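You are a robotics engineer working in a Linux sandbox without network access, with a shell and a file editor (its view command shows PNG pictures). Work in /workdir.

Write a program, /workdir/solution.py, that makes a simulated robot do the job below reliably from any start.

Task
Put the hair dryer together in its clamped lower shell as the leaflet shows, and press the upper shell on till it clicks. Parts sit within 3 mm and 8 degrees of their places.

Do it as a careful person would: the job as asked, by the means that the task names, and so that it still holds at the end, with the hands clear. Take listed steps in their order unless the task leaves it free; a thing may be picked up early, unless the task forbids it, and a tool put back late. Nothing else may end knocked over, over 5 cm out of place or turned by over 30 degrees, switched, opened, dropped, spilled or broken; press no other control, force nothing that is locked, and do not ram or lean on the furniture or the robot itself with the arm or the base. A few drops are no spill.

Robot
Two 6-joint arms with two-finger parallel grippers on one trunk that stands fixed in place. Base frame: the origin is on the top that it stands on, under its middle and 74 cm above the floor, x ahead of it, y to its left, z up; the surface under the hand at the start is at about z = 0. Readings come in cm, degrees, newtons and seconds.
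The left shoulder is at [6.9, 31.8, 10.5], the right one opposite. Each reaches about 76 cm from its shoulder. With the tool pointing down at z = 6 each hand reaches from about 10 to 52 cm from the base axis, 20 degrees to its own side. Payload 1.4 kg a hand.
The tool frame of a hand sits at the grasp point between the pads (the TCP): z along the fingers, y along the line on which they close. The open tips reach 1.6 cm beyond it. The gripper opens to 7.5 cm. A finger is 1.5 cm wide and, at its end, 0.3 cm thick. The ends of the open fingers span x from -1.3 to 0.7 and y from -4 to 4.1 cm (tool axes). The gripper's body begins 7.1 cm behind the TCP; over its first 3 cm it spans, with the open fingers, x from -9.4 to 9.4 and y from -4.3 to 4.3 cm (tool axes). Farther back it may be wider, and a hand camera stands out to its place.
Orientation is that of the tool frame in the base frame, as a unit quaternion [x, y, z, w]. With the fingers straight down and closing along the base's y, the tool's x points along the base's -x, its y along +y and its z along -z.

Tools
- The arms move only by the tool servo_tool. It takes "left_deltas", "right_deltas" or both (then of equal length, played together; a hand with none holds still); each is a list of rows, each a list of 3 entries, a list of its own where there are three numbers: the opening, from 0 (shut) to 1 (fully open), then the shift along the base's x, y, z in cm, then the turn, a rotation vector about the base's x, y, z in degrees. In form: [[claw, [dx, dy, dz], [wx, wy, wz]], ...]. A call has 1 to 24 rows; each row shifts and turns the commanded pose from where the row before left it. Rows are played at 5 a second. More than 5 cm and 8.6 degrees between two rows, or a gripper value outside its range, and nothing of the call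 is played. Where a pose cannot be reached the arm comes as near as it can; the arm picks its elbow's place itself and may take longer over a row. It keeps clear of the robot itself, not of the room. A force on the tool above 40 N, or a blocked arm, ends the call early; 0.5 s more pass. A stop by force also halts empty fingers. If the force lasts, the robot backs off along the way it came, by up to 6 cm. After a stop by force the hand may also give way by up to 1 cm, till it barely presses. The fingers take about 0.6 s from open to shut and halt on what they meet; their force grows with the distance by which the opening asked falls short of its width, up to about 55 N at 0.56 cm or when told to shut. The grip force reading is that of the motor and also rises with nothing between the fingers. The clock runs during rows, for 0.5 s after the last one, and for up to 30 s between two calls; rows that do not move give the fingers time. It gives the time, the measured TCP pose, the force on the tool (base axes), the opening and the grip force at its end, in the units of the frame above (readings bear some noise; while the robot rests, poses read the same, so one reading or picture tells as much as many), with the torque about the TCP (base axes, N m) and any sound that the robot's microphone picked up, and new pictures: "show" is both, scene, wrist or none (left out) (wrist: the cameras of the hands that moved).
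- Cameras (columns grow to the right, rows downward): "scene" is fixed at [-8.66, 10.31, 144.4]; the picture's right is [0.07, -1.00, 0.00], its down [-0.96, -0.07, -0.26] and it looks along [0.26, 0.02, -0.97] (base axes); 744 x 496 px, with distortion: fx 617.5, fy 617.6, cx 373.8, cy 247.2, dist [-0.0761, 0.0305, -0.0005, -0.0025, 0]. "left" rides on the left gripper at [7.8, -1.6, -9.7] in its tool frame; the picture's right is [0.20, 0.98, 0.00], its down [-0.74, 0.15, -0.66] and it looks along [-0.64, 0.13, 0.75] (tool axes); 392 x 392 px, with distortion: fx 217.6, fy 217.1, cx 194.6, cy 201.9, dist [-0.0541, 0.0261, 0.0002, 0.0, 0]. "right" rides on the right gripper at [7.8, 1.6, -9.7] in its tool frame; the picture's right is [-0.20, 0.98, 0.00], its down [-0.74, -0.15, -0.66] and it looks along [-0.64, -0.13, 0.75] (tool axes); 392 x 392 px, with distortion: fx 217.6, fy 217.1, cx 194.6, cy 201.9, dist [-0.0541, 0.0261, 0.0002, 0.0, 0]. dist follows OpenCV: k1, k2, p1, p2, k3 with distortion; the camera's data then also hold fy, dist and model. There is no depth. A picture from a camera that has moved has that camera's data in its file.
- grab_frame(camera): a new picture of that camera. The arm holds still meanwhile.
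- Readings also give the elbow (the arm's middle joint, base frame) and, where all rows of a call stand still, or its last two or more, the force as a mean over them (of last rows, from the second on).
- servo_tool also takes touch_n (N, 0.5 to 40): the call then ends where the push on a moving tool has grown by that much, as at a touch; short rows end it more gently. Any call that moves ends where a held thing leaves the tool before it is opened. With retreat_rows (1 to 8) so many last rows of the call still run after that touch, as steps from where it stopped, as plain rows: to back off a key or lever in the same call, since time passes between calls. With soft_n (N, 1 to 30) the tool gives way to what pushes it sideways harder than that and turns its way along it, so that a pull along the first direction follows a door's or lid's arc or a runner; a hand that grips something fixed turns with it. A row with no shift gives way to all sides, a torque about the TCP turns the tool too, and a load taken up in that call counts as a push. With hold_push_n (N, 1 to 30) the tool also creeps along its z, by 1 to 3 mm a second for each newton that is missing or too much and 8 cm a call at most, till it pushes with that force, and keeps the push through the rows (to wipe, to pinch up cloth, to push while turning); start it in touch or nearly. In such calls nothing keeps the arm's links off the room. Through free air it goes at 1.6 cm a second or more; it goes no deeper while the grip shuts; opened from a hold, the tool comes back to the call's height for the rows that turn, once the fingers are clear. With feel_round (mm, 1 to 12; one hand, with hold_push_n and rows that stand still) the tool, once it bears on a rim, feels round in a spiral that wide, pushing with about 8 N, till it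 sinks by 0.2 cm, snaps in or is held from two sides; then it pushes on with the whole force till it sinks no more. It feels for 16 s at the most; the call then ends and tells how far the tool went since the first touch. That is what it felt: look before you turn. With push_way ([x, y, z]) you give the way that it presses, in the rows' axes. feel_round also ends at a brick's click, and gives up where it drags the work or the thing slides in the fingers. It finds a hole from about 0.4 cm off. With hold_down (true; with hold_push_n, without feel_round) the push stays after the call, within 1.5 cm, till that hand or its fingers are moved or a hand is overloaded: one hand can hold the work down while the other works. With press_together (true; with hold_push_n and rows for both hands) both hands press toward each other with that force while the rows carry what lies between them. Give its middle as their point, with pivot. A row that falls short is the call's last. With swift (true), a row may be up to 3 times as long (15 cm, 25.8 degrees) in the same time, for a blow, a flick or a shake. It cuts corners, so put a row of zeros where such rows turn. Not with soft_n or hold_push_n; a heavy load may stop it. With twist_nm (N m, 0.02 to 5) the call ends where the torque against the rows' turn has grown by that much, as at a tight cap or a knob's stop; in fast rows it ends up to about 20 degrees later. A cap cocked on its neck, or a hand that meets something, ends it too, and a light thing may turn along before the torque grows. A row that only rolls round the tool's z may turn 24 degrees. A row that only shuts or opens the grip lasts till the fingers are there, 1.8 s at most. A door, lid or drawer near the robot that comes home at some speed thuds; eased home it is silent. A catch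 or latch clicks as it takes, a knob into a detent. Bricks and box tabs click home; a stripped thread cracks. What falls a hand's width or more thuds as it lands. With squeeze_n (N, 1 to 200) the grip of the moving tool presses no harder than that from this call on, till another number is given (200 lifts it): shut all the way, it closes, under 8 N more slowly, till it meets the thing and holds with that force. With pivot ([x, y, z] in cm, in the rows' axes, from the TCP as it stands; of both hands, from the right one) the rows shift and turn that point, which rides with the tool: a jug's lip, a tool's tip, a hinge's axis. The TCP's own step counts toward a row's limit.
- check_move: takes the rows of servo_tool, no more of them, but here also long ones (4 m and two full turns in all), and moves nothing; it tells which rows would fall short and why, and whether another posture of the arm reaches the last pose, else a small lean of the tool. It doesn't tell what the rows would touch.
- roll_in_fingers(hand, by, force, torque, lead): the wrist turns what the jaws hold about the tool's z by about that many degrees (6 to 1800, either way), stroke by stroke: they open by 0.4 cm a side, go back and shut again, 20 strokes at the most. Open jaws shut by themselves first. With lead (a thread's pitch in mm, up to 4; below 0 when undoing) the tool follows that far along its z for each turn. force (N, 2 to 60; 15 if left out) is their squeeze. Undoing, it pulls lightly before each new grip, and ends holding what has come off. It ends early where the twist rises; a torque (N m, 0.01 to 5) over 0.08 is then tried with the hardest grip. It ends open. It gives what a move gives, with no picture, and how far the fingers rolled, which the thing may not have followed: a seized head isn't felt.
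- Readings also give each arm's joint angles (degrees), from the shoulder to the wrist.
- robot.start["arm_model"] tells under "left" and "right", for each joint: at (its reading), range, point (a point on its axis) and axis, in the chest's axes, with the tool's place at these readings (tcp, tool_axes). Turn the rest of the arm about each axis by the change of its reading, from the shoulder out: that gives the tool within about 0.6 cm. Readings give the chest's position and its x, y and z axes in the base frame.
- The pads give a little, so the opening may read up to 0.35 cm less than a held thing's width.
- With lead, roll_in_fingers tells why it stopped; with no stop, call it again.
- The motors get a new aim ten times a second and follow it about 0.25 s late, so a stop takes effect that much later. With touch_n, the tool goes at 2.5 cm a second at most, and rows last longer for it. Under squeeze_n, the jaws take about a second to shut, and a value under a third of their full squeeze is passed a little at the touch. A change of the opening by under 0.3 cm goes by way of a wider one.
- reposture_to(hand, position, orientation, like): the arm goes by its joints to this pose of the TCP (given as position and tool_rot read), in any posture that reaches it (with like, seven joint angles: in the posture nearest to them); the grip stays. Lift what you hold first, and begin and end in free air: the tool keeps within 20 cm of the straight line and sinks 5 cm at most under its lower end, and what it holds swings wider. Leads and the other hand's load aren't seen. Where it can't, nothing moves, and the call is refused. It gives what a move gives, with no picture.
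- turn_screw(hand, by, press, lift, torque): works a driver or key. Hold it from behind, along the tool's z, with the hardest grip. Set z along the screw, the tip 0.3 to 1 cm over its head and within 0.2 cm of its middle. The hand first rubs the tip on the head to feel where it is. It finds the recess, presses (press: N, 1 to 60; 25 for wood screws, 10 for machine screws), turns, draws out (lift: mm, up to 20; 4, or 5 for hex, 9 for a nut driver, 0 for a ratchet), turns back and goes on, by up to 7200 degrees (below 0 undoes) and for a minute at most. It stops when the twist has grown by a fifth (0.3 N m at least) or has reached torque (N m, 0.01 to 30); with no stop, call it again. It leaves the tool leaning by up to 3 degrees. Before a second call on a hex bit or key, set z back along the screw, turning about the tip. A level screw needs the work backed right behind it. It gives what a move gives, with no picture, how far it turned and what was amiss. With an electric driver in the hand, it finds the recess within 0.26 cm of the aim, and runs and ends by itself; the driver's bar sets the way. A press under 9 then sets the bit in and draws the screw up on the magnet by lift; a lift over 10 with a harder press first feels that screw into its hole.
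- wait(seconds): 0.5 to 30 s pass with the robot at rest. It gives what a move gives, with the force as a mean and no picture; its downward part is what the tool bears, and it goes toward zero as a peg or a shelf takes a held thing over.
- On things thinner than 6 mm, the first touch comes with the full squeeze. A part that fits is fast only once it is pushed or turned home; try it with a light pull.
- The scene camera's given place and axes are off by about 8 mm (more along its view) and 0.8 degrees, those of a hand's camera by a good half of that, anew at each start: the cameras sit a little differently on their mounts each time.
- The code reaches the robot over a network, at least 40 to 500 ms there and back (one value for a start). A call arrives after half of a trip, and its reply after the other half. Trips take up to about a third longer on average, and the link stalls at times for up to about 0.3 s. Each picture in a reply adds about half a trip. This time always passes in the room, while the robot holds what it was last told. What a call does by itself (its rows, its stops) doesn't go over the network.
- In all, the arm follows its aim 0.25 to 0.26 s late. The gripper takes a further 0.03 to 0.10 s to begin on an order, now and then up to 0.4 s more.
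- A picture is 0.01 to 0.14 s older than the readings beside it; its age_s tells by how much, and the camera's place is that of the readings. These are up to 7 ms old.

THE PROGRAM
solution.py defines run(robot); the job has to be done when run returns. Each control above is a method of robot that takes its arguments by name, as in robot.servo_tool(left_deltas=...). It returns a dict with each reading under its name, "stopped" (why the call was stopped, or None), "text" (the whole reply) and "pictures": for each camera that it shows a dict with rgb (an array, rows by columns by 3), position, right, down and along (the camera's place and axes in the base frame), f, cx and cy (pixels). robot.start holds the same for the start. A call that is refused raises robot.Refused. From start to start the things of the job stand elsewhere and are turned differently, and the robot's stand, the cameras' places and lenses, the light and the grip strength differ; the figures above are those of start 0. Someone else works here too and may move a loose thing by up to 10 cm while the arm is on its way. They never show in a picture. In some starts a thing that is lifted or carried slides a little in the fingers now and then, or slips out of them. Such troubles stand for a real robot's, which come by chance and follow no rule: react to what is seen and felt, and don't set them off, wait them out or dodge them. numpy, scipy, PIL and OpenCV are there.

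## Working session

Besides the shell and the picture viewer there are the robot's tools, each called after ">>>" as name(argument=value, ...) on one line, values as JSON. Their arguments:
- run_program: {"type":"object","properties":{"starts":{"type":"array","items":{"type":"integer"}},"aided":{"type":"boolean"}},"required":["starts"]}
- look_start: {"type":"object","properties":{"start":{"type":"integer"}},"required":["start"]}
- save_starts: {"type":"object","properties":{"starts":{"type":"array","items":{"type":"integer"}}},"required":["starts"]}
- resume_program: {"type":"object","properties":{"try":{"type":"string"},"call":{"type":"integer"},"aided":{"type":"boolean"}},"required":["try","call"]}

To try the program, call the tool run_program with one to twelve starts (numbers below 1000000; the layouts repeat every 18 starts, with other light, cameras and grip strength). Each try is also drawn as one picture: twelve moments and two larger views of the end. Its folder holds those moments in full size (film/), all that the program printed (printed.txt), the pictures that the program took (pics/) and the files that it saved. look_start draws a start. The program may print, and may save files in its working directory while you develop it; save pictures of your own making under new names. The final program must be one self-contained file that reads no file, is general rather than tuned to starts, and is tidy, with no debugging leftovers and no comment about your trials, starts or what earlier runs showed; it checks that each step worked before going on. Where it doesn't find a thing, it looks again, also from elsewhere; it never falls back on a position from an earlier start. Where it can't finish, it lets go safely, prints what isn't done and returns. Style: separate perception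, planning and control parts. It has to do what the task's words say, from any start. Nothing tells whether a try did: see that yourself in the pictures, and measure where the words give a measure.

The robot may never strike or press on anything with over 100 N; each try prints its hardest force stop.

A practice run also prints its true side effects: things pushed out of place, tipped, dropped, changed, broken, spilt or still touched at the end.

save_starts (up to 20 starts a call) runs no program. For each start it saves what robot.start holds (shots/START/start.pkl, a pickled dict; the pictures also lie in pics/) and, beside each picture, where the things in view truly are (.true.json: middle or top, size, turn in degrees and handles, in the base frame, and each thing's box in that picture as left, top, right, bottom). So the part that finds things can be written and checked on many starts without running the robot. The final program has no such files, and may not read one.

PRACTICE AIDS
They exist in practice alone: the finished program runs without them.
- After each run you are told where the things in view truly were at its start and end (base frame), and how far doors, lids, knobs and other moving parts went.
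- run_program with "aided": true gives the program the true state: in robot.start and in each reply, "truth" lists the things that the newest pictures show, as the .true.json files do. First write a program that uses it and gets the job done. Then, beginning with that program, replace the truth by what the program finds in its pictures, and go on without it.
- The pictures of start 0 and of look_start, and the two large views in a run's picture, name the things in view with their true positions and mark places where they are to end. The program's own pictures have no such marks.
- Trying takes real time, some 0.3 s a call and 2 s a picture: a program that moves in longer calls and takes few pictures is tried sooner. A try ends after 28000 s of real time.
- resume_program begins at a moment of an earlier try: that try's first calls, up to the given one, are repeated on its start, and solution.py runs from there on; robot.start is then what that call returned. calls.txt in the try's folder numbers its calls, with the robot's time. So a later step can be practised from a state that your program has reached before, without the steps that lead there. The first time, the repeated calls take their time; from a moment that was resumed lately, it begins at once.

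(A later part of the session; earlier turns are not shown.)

```bash
cd /workdir && cat src/30_vision.py
```

```text
# ======================================================================================================================
# Perception: pictures, and fitting a shape to a picture
# ======================================================================================================================

GLARE = 250     # from here on a colour is cut off


class Lens:
    def __init__(self, data):
        self.focal = np.array([data['f'], data.get('fy', data['f'])])
        self.centre = np.array([data['cx'], data['cy']])
        self.distortion = np.array(data.get('dist', np.zeros(5)), float)
        self.size = np.array(data['rgb'].shape[1::-1])

    def _bend(self, x):
        k1, k2, p1, p2, k3 = self.distortion
        r2 = np.minimum((x * x).sum(-1, keepdims=True), 2.5)
        xy = 2 * x[..., :1] * x[..., 1:]
        return x * (1 + r2 * (k1 + r2 * (k2 + r2 * k3))) + xy * [p1, p2] + (r2 + 2 * x * x) * [p2, p1]

    def project(self, points):
        return self._bend(points[..., :2] / np.maximum(points[..., 2:], .01)) * self.focal + self.centre

    def rays(self, uv):
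        goal = x = (uv - self.centre) / self.focal
        for _ in range(5):
            x = x + goal - self._bend(x)
        return np.concatenate([x, np.ones_like(x[..., :1])], -1)

    def inside(self, uv, border=2):
        return ((uv >= border) & (uv <= self.size - 1 - border)).all(-1)

    def slopes(self, T, points):
        """Change of the points' pixels (n, 2, 6) with a twist of their frame T."""
        P = apply(T, points)
        g = np.eye(2) * (self.focal / P[:, 2:])[:, None]
        g = np.concatenate([g, -g @ P[:, :2, None] / P[:, 2:, None]], -1) @ T[:3, :3]
        return np.concatenate([g, np.cross(points[:, None], g)], -1)


def sample(image, uv):
    uv = uv.astype(np.float32)
    return cv2.remap(image, uv[..., 0], uv[..., 1], cv2.INTER_LINEAR, borderMode=cv2.BORDER_REPLICATE)


def tone_of(rgb):
    log = np.log(rgb + 12)
    return np.stack([log.mean(-1), log[..., 0] - log[..., 1], log[..., 1] - log[..., 2]], -1)


def colour_of(tone):
    log = tone[..., 1:2] * [1, 0, 0] - tone[..., 2:] * [0, 0, 1]
    return np.exp(log - log.mean(-1, keepdims=True) + tone[..., :1]) - 12


def table_tone(rgb, earlier):
    """The table's tone in a picture, given those in the camera's earlier ones. The blue plates tell where to look for
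    it, and what it is where it is glaring."""
    colours = cv2.blur(rgb.astype(np.float32), (3, 3))[::3, ::3].reshape(-1, 3)
    glaring = colours.max(1) > GLARE
    tones = tone_of(colours[~glaring])
    tone = usual = np.median(earlier, 0) if earlier else tone_of(PAINT_RGB[PAINT['table']])
    blue = tones[(length(tones[:, 1:] - tone[1:] + .33) < .16) & (tones[:, 0] > 4.3)]
    if len(blue) > 200:
        tone = np.r_[np.percentile(blue[:, 0], 60) + .5, np.median(blue[:, 1:], 0) + .335]
    for _ in range(3):
        alike = tones[(length(tones[:, 1:] - tone[1:]) < .035) & (tones[:, 0] > 4.6)]
        if len(alike) > 500:
            tone = np.r_[tone[0] if glaring.sum() > len(alike) / 2 else np.percentile(alike[:, 0], 60), np.median(alike[:, 1:], 0)]
    return usual if len(earlier) > 3 and length((tone - usual)[1:]) > .03 else tone


class Picture:
    """A picture, the table's tone in it, and what is known of where it was taken."""

    def __init__(self, camera, data, table):
        self.camera, self.lens, self.raw, self.table = camera, Lens(data), data['rgb'], table
        self.pose = self.posture = self.gripper = None
        self.cover = np.full(self.raw.shape[:2], np.inf, np.float32)

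    @cached_property
    def palette(self):
        """The colour of each paint in full light."""
        return colour_of(tone_of(PAINT_RGB) - tone_of(PAINT_RGB[PAINT['table']]) + self.table)

    @cached_property
    def paints(self):
        """For each paint, how likely each pixel is to show it, from 0 to 255."""
        tones, odds = tone_of(cv2.GaussianBlur(self.raw.astype(np.float32), (0, 0), .6)), []
        for mean, spread in np.array(list(TONES.values())):
            lit = mean + self.table + np.outer([-.8, 0, .8], [spread[0], 0, 0])
            spread = (spread * [.75, 1, 1]).astype(np.float32)
            odds.append(sum((1 + np.square((tones - tone) / spread).sum(-1) / 8) ** -5.5 / (3 * spread.prod())
                            for tone in tone_of(np.minimum(colour_of(lit), 255)).astype(np.float32)))
        return np.tensordot(255 * PAINT_TONES, odds / (np.sum(odds, 0) + .5), 1).astype(np.uint8)

    def cover_with_balls(self, centres, radii):
        """Note how near the robot is in each pixel."""
        P = apply(inv(self.pose), centres)
        for k in np.argsort(-P[:, 2]):
            if P[k, 2] > 1.5 * radii[k] and length(P[k, :2]) < 2 * P[k, 2]:
                radius = 1.1 * self.lens.focal[0] * radii[k] * length(P[k]) / P[k, 2] ** 2 + 2
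                cv2.circle(self.cover, self.lens.project(P[k]).astype(int), int(radius), float(P[k, 2]), -1)

    def silhouette(self, solids, margin):
        """Mask of solids that are given in the camera's frame."""
        mask = np.zeros(self.cover.shape, np.uint8)
        for vertices, faces, _ in solids:
            uv = np.clip(self.lens.project(vertices), -3000, 3000).round().astype(np.int32)
            for face in faces[(vertices[faces, 2] > .5).all(1)]:
                cv2.fillConvexPoly(mask, uv[face], 1)
        return cv2.dilate(mask, np.ones((2 * margin + 1,) * 2, np.uint8)) > 0

    def shows(self, points):
        """Which points of the camera's frame are in the picture and not behind an arm."""
        uv = self.lens.project(points)
        column, row = np.moveaxis(np.clip(uv, 0, self.lens.size - 1).astype(int), -1, 0)
        return self.lens.inside(uv, 3) & (points[..., 2] > 2) & (points[..., 2] < self.cover[row, column])


def cast(rays, bodies, up):
    """Depth, body number, paint and light of what each ray (z = 1) meets. Bodies are (mesh, pose in the camera)."""
    triangles, marks = [], []
    for k, (mesh, T) in enumerate(bodies):
        corners, normals = apply(T, mesh.vertices)[mesh.faces], mesh.normals @ T[:3, :3].T
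        front = ((normals * corners[:, 0]).sum(1) < -1e-4) & (corners[..., 2].max(1) > .5)
        triangles.append(corners[front])
        marks.append(np.c_[np.full(front.sum(), k), mesh.paints[front], .6 + .4 * np.clip(normals[front] @ up, -.4, 1)])
    triangles, marks = np.concatenate(triangles), np.concatenate(marks)
    flat = triangles[..., :2] / np.maximum(triangles[..., 2:], 1e-3)
    low, high = flat.min(1), flat.max(1)
    inverse = inv(triangles.swapaxes(1, 2)).astype(np.float32)

    depth, met = np.full(len(rays), np.inf), np.tile([-1., PAINT['table'], 1.], (len(rays), 1))
    tile = np.floor(rays[:, :2] / .16) @ [1, 1000]
    for group in (np.flatnonzero(tile == k) for k in np.unique(tile)):
        near = np.flatnonzero(((low <= rays[group, :2].max(0)) & (high >= rays[group, :2].min(0))).all(1))
        if len(near):
            weights = inverse[near] @ rays[group].T.astype(np.float32)
            nearness = np.where(weights.min(1) >= -1e-6, weights.sum(1), 0)
            hit = nearness.max(0) > 0
            depth[group[hit]], met[group[hit]] = 1 / nearness.max(0)[hit], marks[near[nearness.argmax(0)[hit]]]
    return depth, met[:, 0].astype(int), met[:, 1].astype(int), met[:, 2]


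def thinned(items, limit):
    return items[np.linspace(0, len(items) - 1, min(limit, len(items))).astype(int)]


class Outline:
    """The points on a mesh's edges that a picture should show, with what lies `gap` pixels to either side."""

    def __init__(self, picture, mesh, T, others, gap, limit):
        self.picture = picture
        front = ((mesh.points - inv(T)[:3, 3])[:, None] * mesh.normals[mesh.sides]).sum(-1) < 0
        edge = (front[:, 0] != front[:, 1]) | mesh.sharp & front[:, 0]
        chosen = thinned(np.flatnonzero(edge & picture.shows(apply(T, mesh.points))), limit)
        self.points, self.runs = mesh.points[chosen], mesh.runs[chosen]
        P, (uv, normal, span) = apply(T, self.points), self.place(T)
        rays = np.concatenate([P / P[:, 2:], *(picture.lens.rays(uv + side * gap * normal) for side in (1, -1))])
        met = cast(rays, [(mesh, T), *others], picture.pose[2, :3])
        depth, owner, paint, light = (values.reshape(3, -1) for values in met)
        seen = ~((owner > 0) & (depth < P[:, 2] - .15)).any(0) & (depth[0] > P[:, 2] - .06) & (span > .4)
        self.points, self.runs, self.weight = self.points[seen], self.runs[seen], np.minimum(span[seen] / 3, 1.5)
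        self.own, self.paint, self.light = owner[1:, seen] == 0, paint[1:, seen], light[1:, seen]

    def place(self, T):
        """Pixel, normal and length in pixels of each piece of edge."""
        uv = self.picture.lens.project(apply(T, self.points))
        run = (self.picture.lens.project(apply(T, self.points + .05 * self.runs)) - uv) / .05
        return uv, unit(run[:, ::-1] * [1, -1]), length(run)

    def match(self, T, reach):
        """For each point: where the picture has such an edge, its normal, the trust in it and the most that can be."""
        uv, normal, _ = self.place(T)
        offsets = np.arange(-reach - 1, reach + 1.01, .5)
        across = uv[:, None] + offsets[:, None] * normal[:, None]
        rgb, gain = self.picture.raw.astype(np.float32), np.exp(5.25 - min(self.picture.table[0], 5.4))
        profile = sum(sample(rgb, across + k * normal[:, None, ::-1] * [1, -1]) for k in (-.8, .8)) / 2
        painted = np.minimum(self.picture.palette[self.paint] * self.light[..., None], 255)
        sides = np.where(self.own[..., None], painted, [profile[:, -1], profile[:, 0]])
        step, slope = gain * (sides[0] - sides[1]), gain * (profile[:, 2:] - profile[:, :-2])
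        alike = (unit(slope - .5 * slope.mean(-1, keepdims=True)) * unit(step - .5 * step.mean(-1, keepdims=True))[:, None]).sum(-1)
        strength = length(slope)
        before, peak, after = strength[:, :-2], strength[:, 1:-1], strength[:, 2:]
        clear = np.clip(peak / (.25 * length(step)[:, None] + 1e-6), 0, 1.5) * np.clip(alike[:, 1:-1] / .4 - .4, 0, 1)
        merit = (peak >= before) * (peak > after) * (peak > 3) * clear * np.exp(-.5 * (offsets[2:-2] / reach) ** 2)
        best = np.arange(len(uv)), merit.argmax(1)
        bulge = np.minimum(before[best] - 2 * peak[best] + after[best], -1e-6)
        found = offsets[2:-2][best[1]] + np.clip(.25 * (before[best] - after[best]) / bulge, -.5, .5)
        due = self.weight * (length(step) > 14) * self.own.any(0)
        trust = due * (merit[best] > .15) * np.minimum(peak[best] / 14, 1) * np.minimum(2 * clear[best], 1)
        return uv + found[:, None] * normal, normal, trust, due


class Stencil:
    """Probes that a mesh's paints should fill, on its faces and inside its outline, and should not fill outside it."""

    def __init__(self, picture, mesh, T, others):
        self.picture, self.T = picture, T
        middle = apply(T, mesh.middle)
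        radius = picture.lens.focal[0] * mesh.radius / max(middle[2], mesh.radius)
        self.gap = np.clip(radius / 10, 1.2, 3.5)
        outline = Outline(picture, mesh, T, others, self.gap, 500)
        uv, normal, _ = outline.place(T)
        differ = (PAINT_TONES[outline.paint[0]] * PAINT_TONES[outline.paint[1]]).sum(1) == 0
        side, k = np.nonzero(outline.own & (differ | ~outline.own[::-1]))
        self.size = outline.weight[k].sum()
        if len(k) < 10:
            self.size = 0
            return
        side, k = thinned(side, 120), thinned(k, 120)
        inward, weight = self.gap * normal[k] * (1 - 2 * side[:, None]), .6 * outline.weight[k] / outline.weight[k].sum()

        mesh_uv = grid(*(np.linspace(low, high, 15)[1:-1] for low, high in zip(uv.min(0), uv.max(0))))
        rays = picture.lens.rays(mesh_uv)
        depth, owner, paint, _ = cast(rays, [(mesh, T), *others], picture.pose[2, :3])
        on = np.flatnonzero(owner == 0)
        on = on[picture.shows(rays[on] * depth[on, None])]
        self.points = np.concatenate([outline.points[k]] * 2 + [apply(inv(T), rays[on] * depth[on, None])])
        self.uv = np.concatenate([uv[k] + inward, uv[k] - inward, mesh_uv[on]])
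        self.paint = np.concatenate([outline.paint[side, k]] * 2 + [paint[on]])
        self.weight = np.r_[weight, -weight * differ[k], np.full(len(on), .4 / max(len(on), 1))]

    def scores(self, uv):
        column, row = (np.clip(uv[..., k] + .5, 0, self.picture.lens.size[k] - 1).astype(int) for k in (0, 1))
        return self.picture.paints[self.paint, row, column] @ (self.weight / 255).astype(np.float32)

    def search(self, spread, rng):
        """Score and pose of the best place within a covariance, and how many pixels away that is."""
        slopes = self.picture.lens.slopes(self.T, self.points).astype(np.float32)
        values, vectors = np.linalg.eigh(spread)
        root = vectors * np.sqrt(np.maximum(values, 0))
        pixels = (slopes @ root).reshape(-1, 6).astype(np.float32)
        values, vectors = np.linalg.eigh(pixels.T @ pixels / len(self.uv))
        count = int(np.clip(8 * np.sqrt(1 + values / self.gap ** 2).prod(), 100, 5000))
        tries = np.vstack([np.zeros(6), 1.2 * rng.normal(size=(count, 6))])
        for width in (1., .7, .45, .25, None):
            moves = (tries.astype(np.float32) @ pixels.T).reshape(len(tries), -1, 2)
            scores = self.scores(self.uv.astype(np.float32) + moves)
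            order = np.argsort(.004 * np.square(tries).sum(1) - scores)
            if width:
                noise = rng.normal(size=(240, 6)) / np.sqrt(2 + 3 * values / (width * self.gap) ** 2) @ vectors.T
                tries = np.vstack([tries[order[:8]], np.tile(tries[order[:8]], (30, 1)) + noise])
        best = order[0]
        return scores[best], self.T @ twist(root @ tries[best]), length(moves[best]).mean()


@dataclass
class Fit:
    T: np.ndarray            # the mesh's pose in the camera
    information: np.ndarray  # what the picture alone says about a twist of that pose ...
    pull: np.ndarray         # ... and where it would take it
    colours: float           # how well the colours agree, up to 1
    edges: float             # share of the expected edges that are there
    size: float              # how much outline is in view
    quality: float = 0.      # both agreements against those of a good picture


def fit_edges(picture, mesh, others, T, prior, spread, reaches=(3, 2, 1.5, 1.5)):
    """Draw a pose T onto the picture's edges, against a prior pose with that covariance."""
    for k, reach in enumerate(reaches):
        if k % 2 == 0:
            outline = Outline(picture, mesh, T, others, 1.1, 2500)
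            if len(outline.points) < 10:
                return None
        goal, normal, trust, due = outline.match(T, reach)
        scale = max(.5, reach / 3.3)
        for _ in range(3):
            miss = ((goal - picture.lens.project(apply(T, outline.points))) * normal).sum(1)
            weight = trust / (scale ** 2 + miss ** 2) * min(1, 2 / np.sqrt(trust.sum() + 1e-9))
            J = (picture.lens.slopes(T, outline.points) * normal[..., None]).sum(1)
            information, pull = J.T @ (J * weight[:, None]), J.T @ (weight * miss)
            change = np.linalg.solve(spread @ information + np.eye(6), spread @ pull + untwist(inv(T) @ prior))
            T, miss, pull = T @ twist(change), miss - J @ change, pull - information @ change
    stencil = Stencil(picture, mesh, T, others)
    edges = np.minimum(1.5 * trust, due)[abs(miss) < .8].sum() / (due.sum() + 1e-9)
    return Fit(T, information, pull, stencil.scores(stencil.uv) if stencil.size else 0., edges, due.sum())


def fit_colours(picture, mesh, others, T, spread, rng):
    """Score and pose of the best match of a mesh's colours near T."""
    score = -1.
    for share in (1., .15):
        stencil = Stencil(picture, mesh, T, others)
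        if not stencil.size:
            break
        score, T, pixels = stencil.search(share * spread, rng)
        if pixels < 3 * stencil.gap:
            break
    return score, T


# ======================================================================================================================
# Perception: the filter over arms, cameras and things
# ======================================================================================================================

def camera_pose(data):
    return pose(Rotation.from_matrix(np.transpose([data['right'], data['down'], data['along']])), data['position'])


def read_pose(reply, hand):
    return pose(Rotation.from_quat(reply[f'{hand}_tool_rot']), reply[f'{hand}_position'])


def covariance(T, sigmas, held=False):
    """Covariance of a twist of T, from spreads in cm and degrees along its parent's axes and, as a seventh, about its
    own y. A held thing turns about the tool's origin, any other about its own."""
    root = adjoint(inv(T if held else shift(*-T[:3, 3]) @ T)) * np.multiply(sigmas[:6], [1, 1, 1, DEG, DEG, DEG])
    return root @ root.T + np.diag([0, 0, 0, 0, np.radians(sum(sigmas[6:])) ** 2, 0])


@dataclass
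class Posture:
    """An arm's joint readings, the way each joint last moved, and the torque of gravity on it."""
    q: np.ndarray
    way: np.ndarray
    load: np.ndarray


class Belief:
    """Extended Kalman filter. A joint is off from its reading by an offset, sag, play and a passing slack."""
    SLACK = .09

    def __init__(self, start):
        self.x, self.P = np.zeros(0), np.zeros((0, 0))
        self.index, self.origin, self.holder, self.posture = {}, {}, {}, {}
        for hand in HANDS:
            for term, sigmas in (('offset', [2.] * 6), ('sag', [0, .12, .15, .6, .6, .6]), ('play', [.15] * 6),
                                 ('slack', [self.SLACK] * 6), ('stand', [.2, .2, .3])):
                self._reset((hand, term), np.diag(np.square(sigmas)))
            mount = inv(read_pose(start, hand)) @ camera_pose(start['pictures'][hand])
            self.put((hand, 'mount'), mount, [.5, .5, .5, .6, .6, .6])
        self.put('scene', camera_pose(start['pictures']['scene']), [.8, .8, 1.2, .7, .7, .7])

    def _reset(self, key, spread):
        if key not in self.index:
            self.index[key] = np.arange(len(spread)) + len(self.x)
            self.x, self.P = np.pad(self.x, (0, len(spread))), np.pad(self.P, (0, len(spread)))
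        at = self.index[key]
        self.x[at], self.P[at], self.P[:, at] = 0, 0, 0
        self.P[np.ix_(at, at)] = spread

    def put(self, key, T, sigmas, holder=None):
        """Start afresh with a body at T, on the table or in a hand."""
        self._reset(key, covariance(T, sigmas, holder))
        self.origin[key], self.holder[key] = T, holder

    def spread(self, key, sigmas):
        return covariance(self.local(key), sigmas, self.holder[key])

    def loosen(self, key, sigmas):
        """Allow for a body having moved by about that much along its parent's axes."""
        self.P[np.ix_(self.index[key], self.index[key])] += self.spread(key, sigmas)

    def read(self, hand, q):
        old = self.posture.get(hand)
        way = np.clip(old.way + (q - old.q) / .25, -1, 1) if old else np.zeros(6)
        self.assume(hand, Posture(q, way, gravity_torques(hand, q)))

    def assume(self, hand, posture):
        change = abs(posture.q - self.posture.get(hand, posture).q)
        at, kept = self.index[hand, 'slack'], np.exp(-change / 6 - change.max() / 30)
        self.x[at] *= kept
        self.P[at] *= kept[:, None]
        self.P[:, at] *= kept
        self.P[at, at] += self.SLACK ** 2 * (1 - kept ** 2)
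        self.posture[hand] = posture

    def _value(self, key, x):
        return (self.x if x is None else x)[..., self.index[key]]

    def joint_error(self, hand, load, x=None):
        offset, sag, play, slack = (self._value((hand, term), x) for term in ('offset', 'sag', 'play', 'slack'))
        return offset + sag * load + play * self.posture[hand].way + slack

    def joints(self, hand, x=None):
        return self.posture[hand].q + self.joint_error(hand, self.posture[hand].load, x)

    def tool(self, hand, x=None):
        return shift(*np.moveaxis(self._value((hand, 'stand'), x), -1, 0)) @ tool_pose(hand, self.joints(hand, x))

    def joints_for(self, hand, T):
        return joint_angles(hand, shift(*-self._value((hand, 'stand'), None)) @ T)

    def readings_at(self, hand, q):
        """What the joints read when they truly are at q."""
        return q - self.joint_error(hand, gravity_torques(hand, q))

    def local(self, key, x=None):
        return self.origin[key] @ twist(self._value(key, x))

    def body(self, key, x=None):
        return self.tool(self.holder[key], x) @ self.local(key, x) if self.holder[key] else self.local(key, x)

    def camera(self, name, x=None):
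        return self.tool(name, x) @ self.local((name, 'mount'), x) if name in HANDS else self.local(name, x)

    def linearise(self, relation):
        """A pose that depends on the state, and the change of its twist with the state."""
        T = relation(self.x)
        return T, untwist(inv(T) @ relation(self.x + 1e-4 * np.eye(len(self.x)))).T * 1e4

    def predict(self, relation):
        T, G = self.linearise(relation)
        return T, G @ self.P @ G.T

    def absorb(self, relation, T, information, pull=np.zeros(6)):
        """Take in a measurement of such a pose."""
        before = self.x
        for _ in range(2):
            predicted, G = self.linearise(relation)
            gain = self.P @ G.T @ inv(np.eye(6) + information @ G @ self.P @ G.T)
            self.x = before + gain @ (pull - information @ (untwist(inv(T) @ predicted) - G @ (self.x - before)))
        self.P = self.P - gain @ information @ G @ self.P
        self.P = (self.P + self.P.T) / 2

    def hand_over(self, key, holder):
        """From now on a body moves with that hand, or with none."""
        T, G = self.linearise(lambda x: inv(self.tool(holder, x)) @ self.body(key, x) if holder else self.body(key, x))
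        change = np.eye(len(self.x))
        change[self.index[key]] = G
        self.P, self.x[self.index[key]] = change @ self.P @ change.T, 0
        self.origin[key], self.holder[key] = T, holder
```

```bash
cd /workdir && cat src/40_world.py
```

```text
# ======================================================================================================================
# Perception: finding things and keeping track of them
# ======================================================================================================================

def rated_fit(picture, thing, others, T, prior, spread):
    fit = fit_edges(picture, thing.mesh, others, T, prior, spread)
    if fit:
        fit.quality = np.sqrt(max(fit.colours, 0) * fit.edges) / thing.clarity
    return fit


def top_probes(thing, rest):
    """Points, paints and weights that tell a thing from above: its upper faces, and a rim where it is not."""
    corners = apply(rest, thing.mesh.vertices)
    step = np.clip(thing.mesh.radius / 25, .2, .6)
    xs, ys = (np.arange(low - 2, high + 2, step) for low, high in zip(corners.min(0)[:2], corners.max(0)[:2]))
    xy, height = grid(xs, ys), 2000.
    rays = np.c_[xy * [-1, 1] / height, np.ones(len(xy))]
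    depth, owner, paint, _ = cast(rays, [(thing.mesh, inv(shift(z=height) @ DOWN) @ rest)], np.array([0, 0, -1]))
    away, nearest = distance_transform_edt((owner < 0).reshape(len(xs), -1), step, return_indices=True)
    away, nearest = away.ravel(), (nearest[0] * len(ys) + nearest[1]).ravel()
    groups = [np.flatnonzero((owner == 0) & (paint == k)) for k in np.unique(paint[owner == 0])]
    shares = np.sqrt([len(group) for group in groups])
    groups = [thinned(group, 1 + int(130 * share / shares.sum())) for group, share in zip(groups, shares)]
    inside, rim = np.concatenate(groups), thinned(np.flatnonzero((away > 1.1) & (away < 1.9)), 60)
    chosen = np.r_[inside, rim]
    weights = np.r_[np.full(len(inside), 1 / len(inside)), np.full(len(rim), -.8 / len(rim))]
    return np.c_[xy[chosen], height - depth[nearest[chosen]]], paint[nearest[chosen]], weights


class TopView:
    """Pictures laid over one another on level planes. Masked pixels are left out."""
    CELL, PAD = .5, 64
    XS, YS = np.arange(-16, 100, CELL), np.arange(-70, 90, CELL)
    CELLS = grid(XS, YS).reshape(len(XS), len(YS), 2)
    LEVELS = np.array([.3, 1.8, 3.2, 4.6, 6.5, 10, 14, 18, 22])

    def __init__(self, pictures, masks):
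        self.pictures, self.masks, self.layers = pictures, masks, {}

    def layer(self, level):
        """For each paint, its share in each cell; and how well each cell has been seen."""
        if level not in self.layers:
            cells = np.insert(self.CELLS, 2, self.LEVELS[level], -1)
            total, seen = np.zeros((len(PAINTS), *cells.shape[:2]), np.float32), np.zeros(cells.shape[:2], np.float32)
            for picture, mask in zip(self.pictures, self.masks):
                P = apply(inv(picture.pose), cells)
                uv = picture.lens.project(P).astype(np.float32)
                fineness = picture.lens.focal[0] * (picture.pose[2, 3] - cells[..., 2]) / np.square(P).sum(-1)
                weight = picture.shows(P) * (sample(mask.astype(np.uint8), uv) == 0) * np.clip(fineness, 0, 8) ** 2
                total += np.array([sample(paint, uv) for paint in picture.paints]) * weight.astype(np.float32)
                seen += weight
            self.layers[level] = (total / (seen + .3)).astype(np.uint8), seen
        return self.layers[level]

    def share(self, paint):
        return self.layer(0)[0][PAINT[paint]] / 255

    def spots(self, level, paint, size):
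        """A paint's share without the areas that are wider than that."""
        shares, seen = self.layer(level)
        areas = np.where(seen > .5, shares[paint] / (1 - .3 / (seen + .31)), 255).astype(np.float32)
        areas = cv2.morphologyEx(areas, cv2.MORPH_OPEN, np.ones((int(max(size, 8) / self.CELL) | 1,) * 2, np.uint8))
        return np.maximum(shares[paint] - areas, 0)

    def matches(self, thing, rest, allowed, count):
        """The places where a thing matches best: (score, pose), the best first."""
        points, paints, weights = top_probes(thing, rest)
        levels = abs(points[:, 2:] - self.LEVELS).argmin(1)
        maps = {key: np.pad(self.spots(*key, 2.4 * thing.mesh.radius), self.PAD) for key in set(zip(levels, paints))}
        yaws = np.linspace(0, 360, int(np.clip(4 * thing.mesh.radius, 8, 60)), endpoint=False)
        best, best_yaw = np.full(allowed.shape, -1, np.float32), np.zeros(allowed.shape)
        for yaw in yaws:
            score = np.zeros_like(best)
            offsets = np.round(apply(rz(yaw), points)[:, :2] / self.CELL).astype(int) + self.PAD
            for (i, j), level, paint, weight in zip(offsets, levels, paints, weights):
                cv2.scaleAdd(maps[level, paint][i:i + len(self.XS), j:j + len(self.YS)], weight / 255, score, score)
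            best_yaw[score > best] = yaw
            best = np.maximum(best, score)
        best, found = np.where(allowed, best, -1), []
        for _ in range(count):
            at = np.unravel_index(best.argmax(), best.shape)
            found.append((float(best[at]), shift(*self.CELLS[at]) @ rz(best_yaw[at]) @ rest))
            best[length(self.CELLS - self.CELLS[at]) < max(3, thing.mesh.radius / 2)] = -1
        return found


class World:
    """What the robot knows: the filter, the things in it, the top view and the room that is free of walls."""
    GOOD, SURE = .6, .85       # qualities of a fit that is believed, and of one that ends a search

    def __init__(self, start):
        self.belief, self.rng = Belief(start), np.random.default_rng(0)
        self.known, self.survey, self.overview, self.inland = [], [], None, None
        self.opening, self.widths, self.tones = {}, {}, {}
        self.read(start)
        self.footing = np.vstack([self.balls(hand)[0][:, :2] for hand in HANDS] + [[(-35, -38), (-35, 38)]])
        self.walls = ConvexHull(self.footing).equations

    def read(self, reply):
        for hand in HANDS:
            self.belief.read(hand, joint_angles(hand, read_pose(reply, hand)))
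            self.opening[hand] = reply[f'{hand}_opening']

    def pose(self, thing):
        return self.belief.body(thing.name)

    def put(self, thing, T, sigmas, holder=None):
        self.belief.put(thing.name, T, sigmas, holder)
        if thing not in self.known:
            self.known.append(thing)

    def forget(self, thing):
        self.known = [other for other in self.known if other is not thing]

    def tie(self, thing, anchor, offset, sigmas):
        """Put a thing at about that offset from another."""
        self.put(thing, self.pose(anchor) @ offset, [9, 9, 9, 30, 30, 30])
        self.belief.absorb(lambda x: inv(self.belief.body(anchor.name, x)) @ self.belief.body(thing.name, x),
                           offset, inv(covariance(offset, sigmas)))

    def holder(self, thing):
        return self.belief.holder[thing.name] if thing in self.known else None

    def in_dryer(self, part):
        return inv(self.pose(LOWER_SHELL)) @ self.pose(part)

    def held(self, hand):
        return next((thing for thing in self.known if self.belief.holder[thing.name] == hand), None)

    def blocks(self, but=()):
        return STAND + [block.placed(self.pose(thing)) for thing in self.known
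                        if thing not in but and not self.belief.holder[thing.name] for block in thing.blocks]

    def balls(self, hand):
        return robot_balls(hand, self.belief.joints(hand), self.opening[hand])

    def support(self, xy, radius):
        """Height of the table or of the plate that lies on it there, and whether that is all even."""
        point = np.r_[xy, TRAY_Z / 2]
        if min(block.distance(np.r_[xy, z]) for block in self.blocks(but=PARTS) for z in (2., 4.)) < radius / 2:
            return PLATE_Z, False
        for thing, z in ((LOWER_SHELL, PLATE_Z), (RACK, TRAY_Z)):
            if thing in self.known:
                plate = thing.blocks[0].placed(self.pose(thing))
                beyond = (abs(apply(inv(plate.T), point)) - plate.half)[:2].max()
                if beyond < radius:
                    return z * (beyond < 0), beyond < -radius
        near = length(TopView.CELLS - xy)
        ring = (near > radius / 2) & (near < radius + 1.5)
        blue, table = (self.overview.share(paint)[ring].sum() + 1e-6 for paint in ('blue', 'table'))
        return TRAY_Z * (blue > table), min(blue, table) < .15 * max(blue, table)

    # ---- pictures

    def picture(self, camera, data):
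        tones = self.tones.setdefault(camera, [])
        tones.append(table_tone(data['rgb'], tones))
        picture = Picture(camera, data, tones[-1])
        picture.pose = self.belief.camera(camera)
        sets = [POST_BALLS.T[:3].T, POST_BALLS[:, 3]], *([values[:ARM_BALL_COUNT if hand == camera else None]
                                                          for values in self.balls(hand)] for hand in HANDS)
        picture.cover_with_balls(*map(np.concatenate, zip(*sets)))
        if camera in HANDS:
            picture.posture, picture.gripper = self.belief.posture[camera], gripper_mesh(camera, self.opening[camera])
        return picture

    @contextmanager
    def at(self, picture):
        """Go back to the posture in which a picture was taken."""
        now = self.belief.posture.get(picture.camera)
        if now:
            self.belief.assume(picture.camera, picture.posture)
        picture.pose = self.belief.camera(picture.camera)
        yield
        picture.pose = self.belief.camera(picture.camera)
        if now:
            self.belief.assume(picture.camera, now)

    def bodies(self, picture, but=None):
        """Meshes and poses, in the camera's frame, of all that may hide something in a picture."""
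        bodies = [(thing.mesh, inv(picture.pose) @ self.pose(thing)) for thing in self.known if thing is not but]
        if picture.gripper:
            bodies.append((picture.gripper, inv(self.belief.local((picture.camera, 'mount')))))
        return bodies

    def beside(self, picture, thing, T):
        """Those of the bodies that lie in the same direction as a thing at T."""
        def cone(mesh, at):
            middle = apply(at, mesh.middle)
            return unit(middle), np.arcsin(mesh.radius / length(middle)) if length(middle) > mesh.radius else np.pi
        axis, angle = cone(thing.mesh, T)
        return [body for body in self.bodies(picture, thing)
                if np.arccos(np.clip(cone(*body)[0] @ axis, -1, 1)) < angle + cone(*body)[1] + .1]

    def top_view(self, pictures, but=()):
        """The top view without the robot's hands and the known things. Plates stay in it, as things may lie on them."""
        masks = []
        for picture in pictures:
            with self.at(picture):
                shown = [thing.mesh for thing in but]
                solids = [solid for mesh, T in self.bodies(picture) if mesh not in shown for solid in moved(T, *mesh.solids)
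                          if solid[2] != PAINT['blue']]
                masks.append(picture.silhouette(solids, 4) | (picture.raw.min(-1) > GLARE))
        return TopView(pictures, masks)

    def map_room(self):
        """Bring the top view up to date. There is no wall where there is table."""
        self.overview = self.top_view(self.survey, but=PARTS)
        table = (self.overview.share('table') > .6).astype(np.uint8)
        table = cv2.morphologyEx(table, cv2.MORPH_OPEN, cv2.getStructuringElement(cv2.MORPH_ELLIPSE, (11, 11))) > 0
        self.walls = ConvexHull(np.vstack([self.footing, TopView.CELLS[table]])).equations
        edges = ConvexHull(np.vstack([[(3, -40), (3, 40), (10, 0)], TopView.CELLS[table]])).equations
        self.inland = -(TopView.CELLS @ edges[:, :2].T + edges[:, 2]).max(-1)

    def wall_distance(self, points):
        return -(points[..., :2] @ self.walls[:, :2].T + self.walls[:, 2]).max(-1)

    # ---- fitting

    def calibrate(self, picture):
        """Find how a hand's camera sits from the fingers in its picture."""
        def relation(x):
            return inv(self.belief.local((picture.camera, 'mount'), x))
        T, spread = self.belief.predict(relation)
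        fit = fit_edges(picture, picture.gripper, [], fit_colours(picture, picture.gripper, [], T, spread, self.rng)[1], T, spread)
        if fit and fit.edges > .5:
            self.belief.absorb(relation, fit.T, fit.information, fit.pull)
        return bool(fit and fit.edges > .5)

    def relation(self, picture, thing):
        return lambda x: inv(self.belief.camera(picture.camera, x)) @ self.belief.body(thing.name, x)

    def fit(self, picture, thing, T, spread):
        others = self.beside(picture, thing, T)
        return rated_fit(picture, thing, others, fit_colours(picture, thing.mesh, others, T, spread, self.rng)[1], T, spread)

    def track(self, picture, thing, leeway=None):
        """Refine a known thing's pose from a picture. With a leeway, also try whether it has moved by that much."""
        with self.at(picture):
            relation = self.relation(picture, thing)
            T, spread = self.belief.predict(relation)
            fit = self.fit(picture, thing, T, spread)
            if leeway:
                wide = self.fit(picture, thing, T, spread + self.belief.spread(thing.name, leeway))
                if wide and wide.quality > max(self.GOOD, (fit.quality if fit else 0) + .1):
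                    self.belief.loosen(thing.name, leeway)
                    fit = wide
            if not fit or fit.quality < self.GOOD or fit.size < 8:
                return None
            self.belief.absorb(relation, fit.T, fit.information, fit.pull)
            return fit

    def direction(self, picture, part):
        """The area in a picture that speaks for a part's direction, less that which speaks for the opposite one."""
        with self.at(picture):
            T = inv(picture.pose) @ self.pose(part)
            others = self.beside(picture, part, T)
        step = part.mesh.radius / 25
        points = T[:3, 3] + np.insert(grid(*[np.arange(-32, 33) * step] * 2), 2, 0, 1)
        points = points[picture.shows(points)]
        column, row = (picture.lens.project(points) + .5).astype(int).T
        own, opposite = (cast(points / points[:, 2:], [(part.mesh, T @ rz(yaw)), *others], picture.pose[2, :3])[2] for yaw in (0, 180))
        telling = (PAINT_TONES[own] * PAINT_TONES[opposite]).sum(1) == 0
        return (picture.paints[own, row, column] / 255 - picture.paints[opposite, row, column] / 255)[telling].sum() * step ** 2

    def guesses(self, picture, thing, poses, sigmas, count):
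        """Quality and base pose of the best fits from some poses, the best first."""
        trials = []
        with self.at(picture):
            camera, doubt = self.belief.predict(partial(self.belief.camera, picture.camera))
            for T in poses:
                seen = inv(camera) @ T
                carry = adjoint(inv(seen))
                spread, others = covariance(T, sigmas) + carry @ doubt @ carry.T, self.beside(picture, thing, seen)
                trials.append((*fit_colours(picture, thing.mesh, others, seen, spread, self.rng), seen, spread, others))
            fits = [rated_fit(picture, thing, others, found, seen, spread)
                    for _, found, seen, spread, others in sorted(trials, key=lambda trial: -trial[0])[:count]]
        return sorted([(fit.quality, camera @ fit.T, fit) for fit in fits if fit and fit.size > 8], key=lambda guess: -guess[0])

    def adopt(self, picture, thing, T, fit, sigmas):
        self.put(thing, T, sigmas)
        with self.at(picture):
            self.belief.absorb(self.relation(picture, thing), fit.T, fit.information, fit.pull)

    def best_pictures(self, pictures, thing, T, least=1.):
        """Those of the pictures that show a thing at T, the best first."""
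        merits = []
        for picture in pictures:
            P = apply(inv(picture.pose) @ T, thinned(thing.mesh.points, 100))
            shown = picture.shows(P) & (P[:, 1] < (0 if picture.gripper else np.inf))
            merits.append(shown.mean() ** 2 * picture.lens.focal[0] / length(P).mean())
        return [pictures[k] for k in np.argsort(merits)[::-1] if merits[k] > least]

    def locate_fixed(self, thing, likeness=None, hints=()):
        """Find the fixture, the rack or the leaflet in the survey."""
        likeness, found = likeness or thing, []
        matches = self.top_view(self.survey).matches(likeness, shift(), np.ones(TopView.CELLS.shape[:2], bool), 3)
        for T in [T for _, T in matches] + list(hints):
            for picture in self.best_pictures(self.survey, thing, T)[:2]:
                found += [(*guess, picture) for guess in self.guesses(picture, likeness, [T], [2, 2, .03, .05, .05, 4], 1)]
        if found:
            quality, T, fit, picture = max(found, key=lambda guess: guess[0])
            if quality > self.GOOD:
                self.adopt(picture, thing, upright(T, 0.), fit, [4, 4, .03, .05, .05, 6])

    def study_survey(self):
        """Find the fixed things that are still missing, and with them the room."""
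        if LOWER_SHELL not in self.known:
            self.locate_fixed(LOWER_SHELL)
        if RACK not in self.known:
            self.locate_fixed(RACK, FULL_RACK)
            for part in DISC_PARTS * (RACK in self.known):
                self.tie(part, RACK, DISCS[part.name][0], [.1, .1, .05, 2, .1, 1])
        if LEAFLET not in self.known:
            behind = [upright(self.pose(LOWER_SHELL), 0) @ shift(11, y) for y in (-4, 0, 4) if LOWER_SHELL in self.known]
            self.locate_fixed(LEAFLET, hints=behind)
        self.map_room()

    def candidates(self, part, pictures, near=None):
        """Places where a loose part may lie, by all the pictures together and by the last one alone."""
        cells, fixed = np.insert(TopView.CELLS, 2, .3, -1), [block.placed(self.pose(LEAFLET)) for block in LEAFLET.blocks
                                                              if LEAFLET in self.known]
        allowed = np.min([block.distance(cells) for block in STAND + fixed] + [self.inland], 0) > min(part.mesh.radius / 2, 3)
        if near is not None:
            allowed &= length(TopView.CELLS - near[:2]) < 13 + part.mesh.radius / 2
        places = []
        for group in [pictures] + [pictures[-1:]] * (len(pictures) > 1):
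            matches = self.top_view(group).matches(part, part.rests[0], allowed, 3)
            places += [part.middle(T) for score, T in matches if score > max(.1, .6 * matches[0][0])]
        places += [] if near is None else [near]
        return [place for k, place in enumerate(places) if all(length(place - earlier) > 1.2 for earlier in places[:k])]

    def best_guess(self, pictures, part, poses, sigmas):
        """The best fit from some poses: its quality in all the pictures, the pose it came from and its fit to the first."""
        best = 0., None, None
        for quality, T, fit in self.guesses(pictures[0], part, poses, sigmas, 5)[:3]:
            others = [self.guesses(picture, part, [T], [.3, .3, .2, 1, 1, 3], 1) for picture in pictures[1:]]
            quality = np.mean([quality] + [guess[0][0] if guess else quality - .15 for guess in others])
            if quality > best[0]:
                start = min(poses, key=lambda pose: length(difference(pose, T)[3:]))
                best = quality, shift(*(T - start)[:2, 3]) @ start, fit
        return best

    def lying(self, part, xy, rests):
        """Poses in which a part may lie at a place, and how far it may be from one of them."""
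        z, even = self.support(xy, min(part.mesh.radius, 2.5))
        poses = [shift(*(xy - part.middle(rz(yaw) @ rest)[:2]), z) @ rz(yaw) @ rest
                 for rest in rests for yaw in np.arange(0, 180 if part.reversible and not part.round else 360, 30)]
        return poses, [.6, .6, *([.05, 1, 1] if even else [.3, 6, 6]), 12, 12 * part.round]

    def recognise(self, part, pictures, near=None, hints=()):
        """Look for a loose part in some pictures and take it in. Hints are poses in which it may well be.
        Gives the quality of the find, or 0."""
        self.forget(part)
        places, best = self.candidates(part, pictures, near), (self.GOOD, )
        trials = [(-.03, *self.lying(part, place[:2], part.rests[:1])) for place in places]
        trials += [(0., [T], [.4, .4, .3, 5, 5, 5, 12 * part.round]) for T in hints]
        trials += [(-.07, *self.lying(part, place[:2], part.rests[1:])) for place in places if part.rests[1:]]
        for bonus, poses, sigmas in trials:
            chosen = self.best_pictures(pictures, part, poses[0])[:2]
            if chosen and best[0] < self.SURE + .1:
                quality, T, fit = self.best_guess(chosen, part, poses, sigmas)
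                if quality + bonus > best[0]:
                    best = quality + bonus, chosen, T, fit, np.multiply(sigmas, [6, 6, 1, 1, 1, 2.5, 1])
        if len(best) == 1:
            return 0.
        quality, (first, *others), *guess = best
        self.adopt(first, part, *guess)
        for picture in others:
            self.track(picture, part)
        return quality

    def settle_direction(self, part, pictures, earlier):
        """Turn a part end for end if the pictures, or sure earlier poses, say so. Tells whether they leave no doubt."""
        evidence = sum(self.direction(picture, part) for picture in pictures) if part.lookalike else np.inf
        for T, (yaw, weight) in product(earlier, ((0, 2), (180, -2))):
            change = difference(T, self.pose(part) @ rz(yaw))
            evidence += weight * (length(change[:3]) < 1.5 and length(change[3:]) < 35)
        if evidence < 0:
            self.put(part, self.pose(part) @ rz(180), [.5, .5, .2, 3, 3, 5])
            for picture in pictures:
                self.track(picture, part)
        return abs(evidence) > 1

    def touch_down(self, part, z):
        """Take in that a held part has come to rest with its origin at that height."""
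        T = shift(z=z - self.pose(part)[2, 3]) @ self.pose(part)
        self.belief.absorb(partial(self.belief.body, part.name), T, inv(covariance(T, [50, 50, .1, 500, 500, 500])))
```

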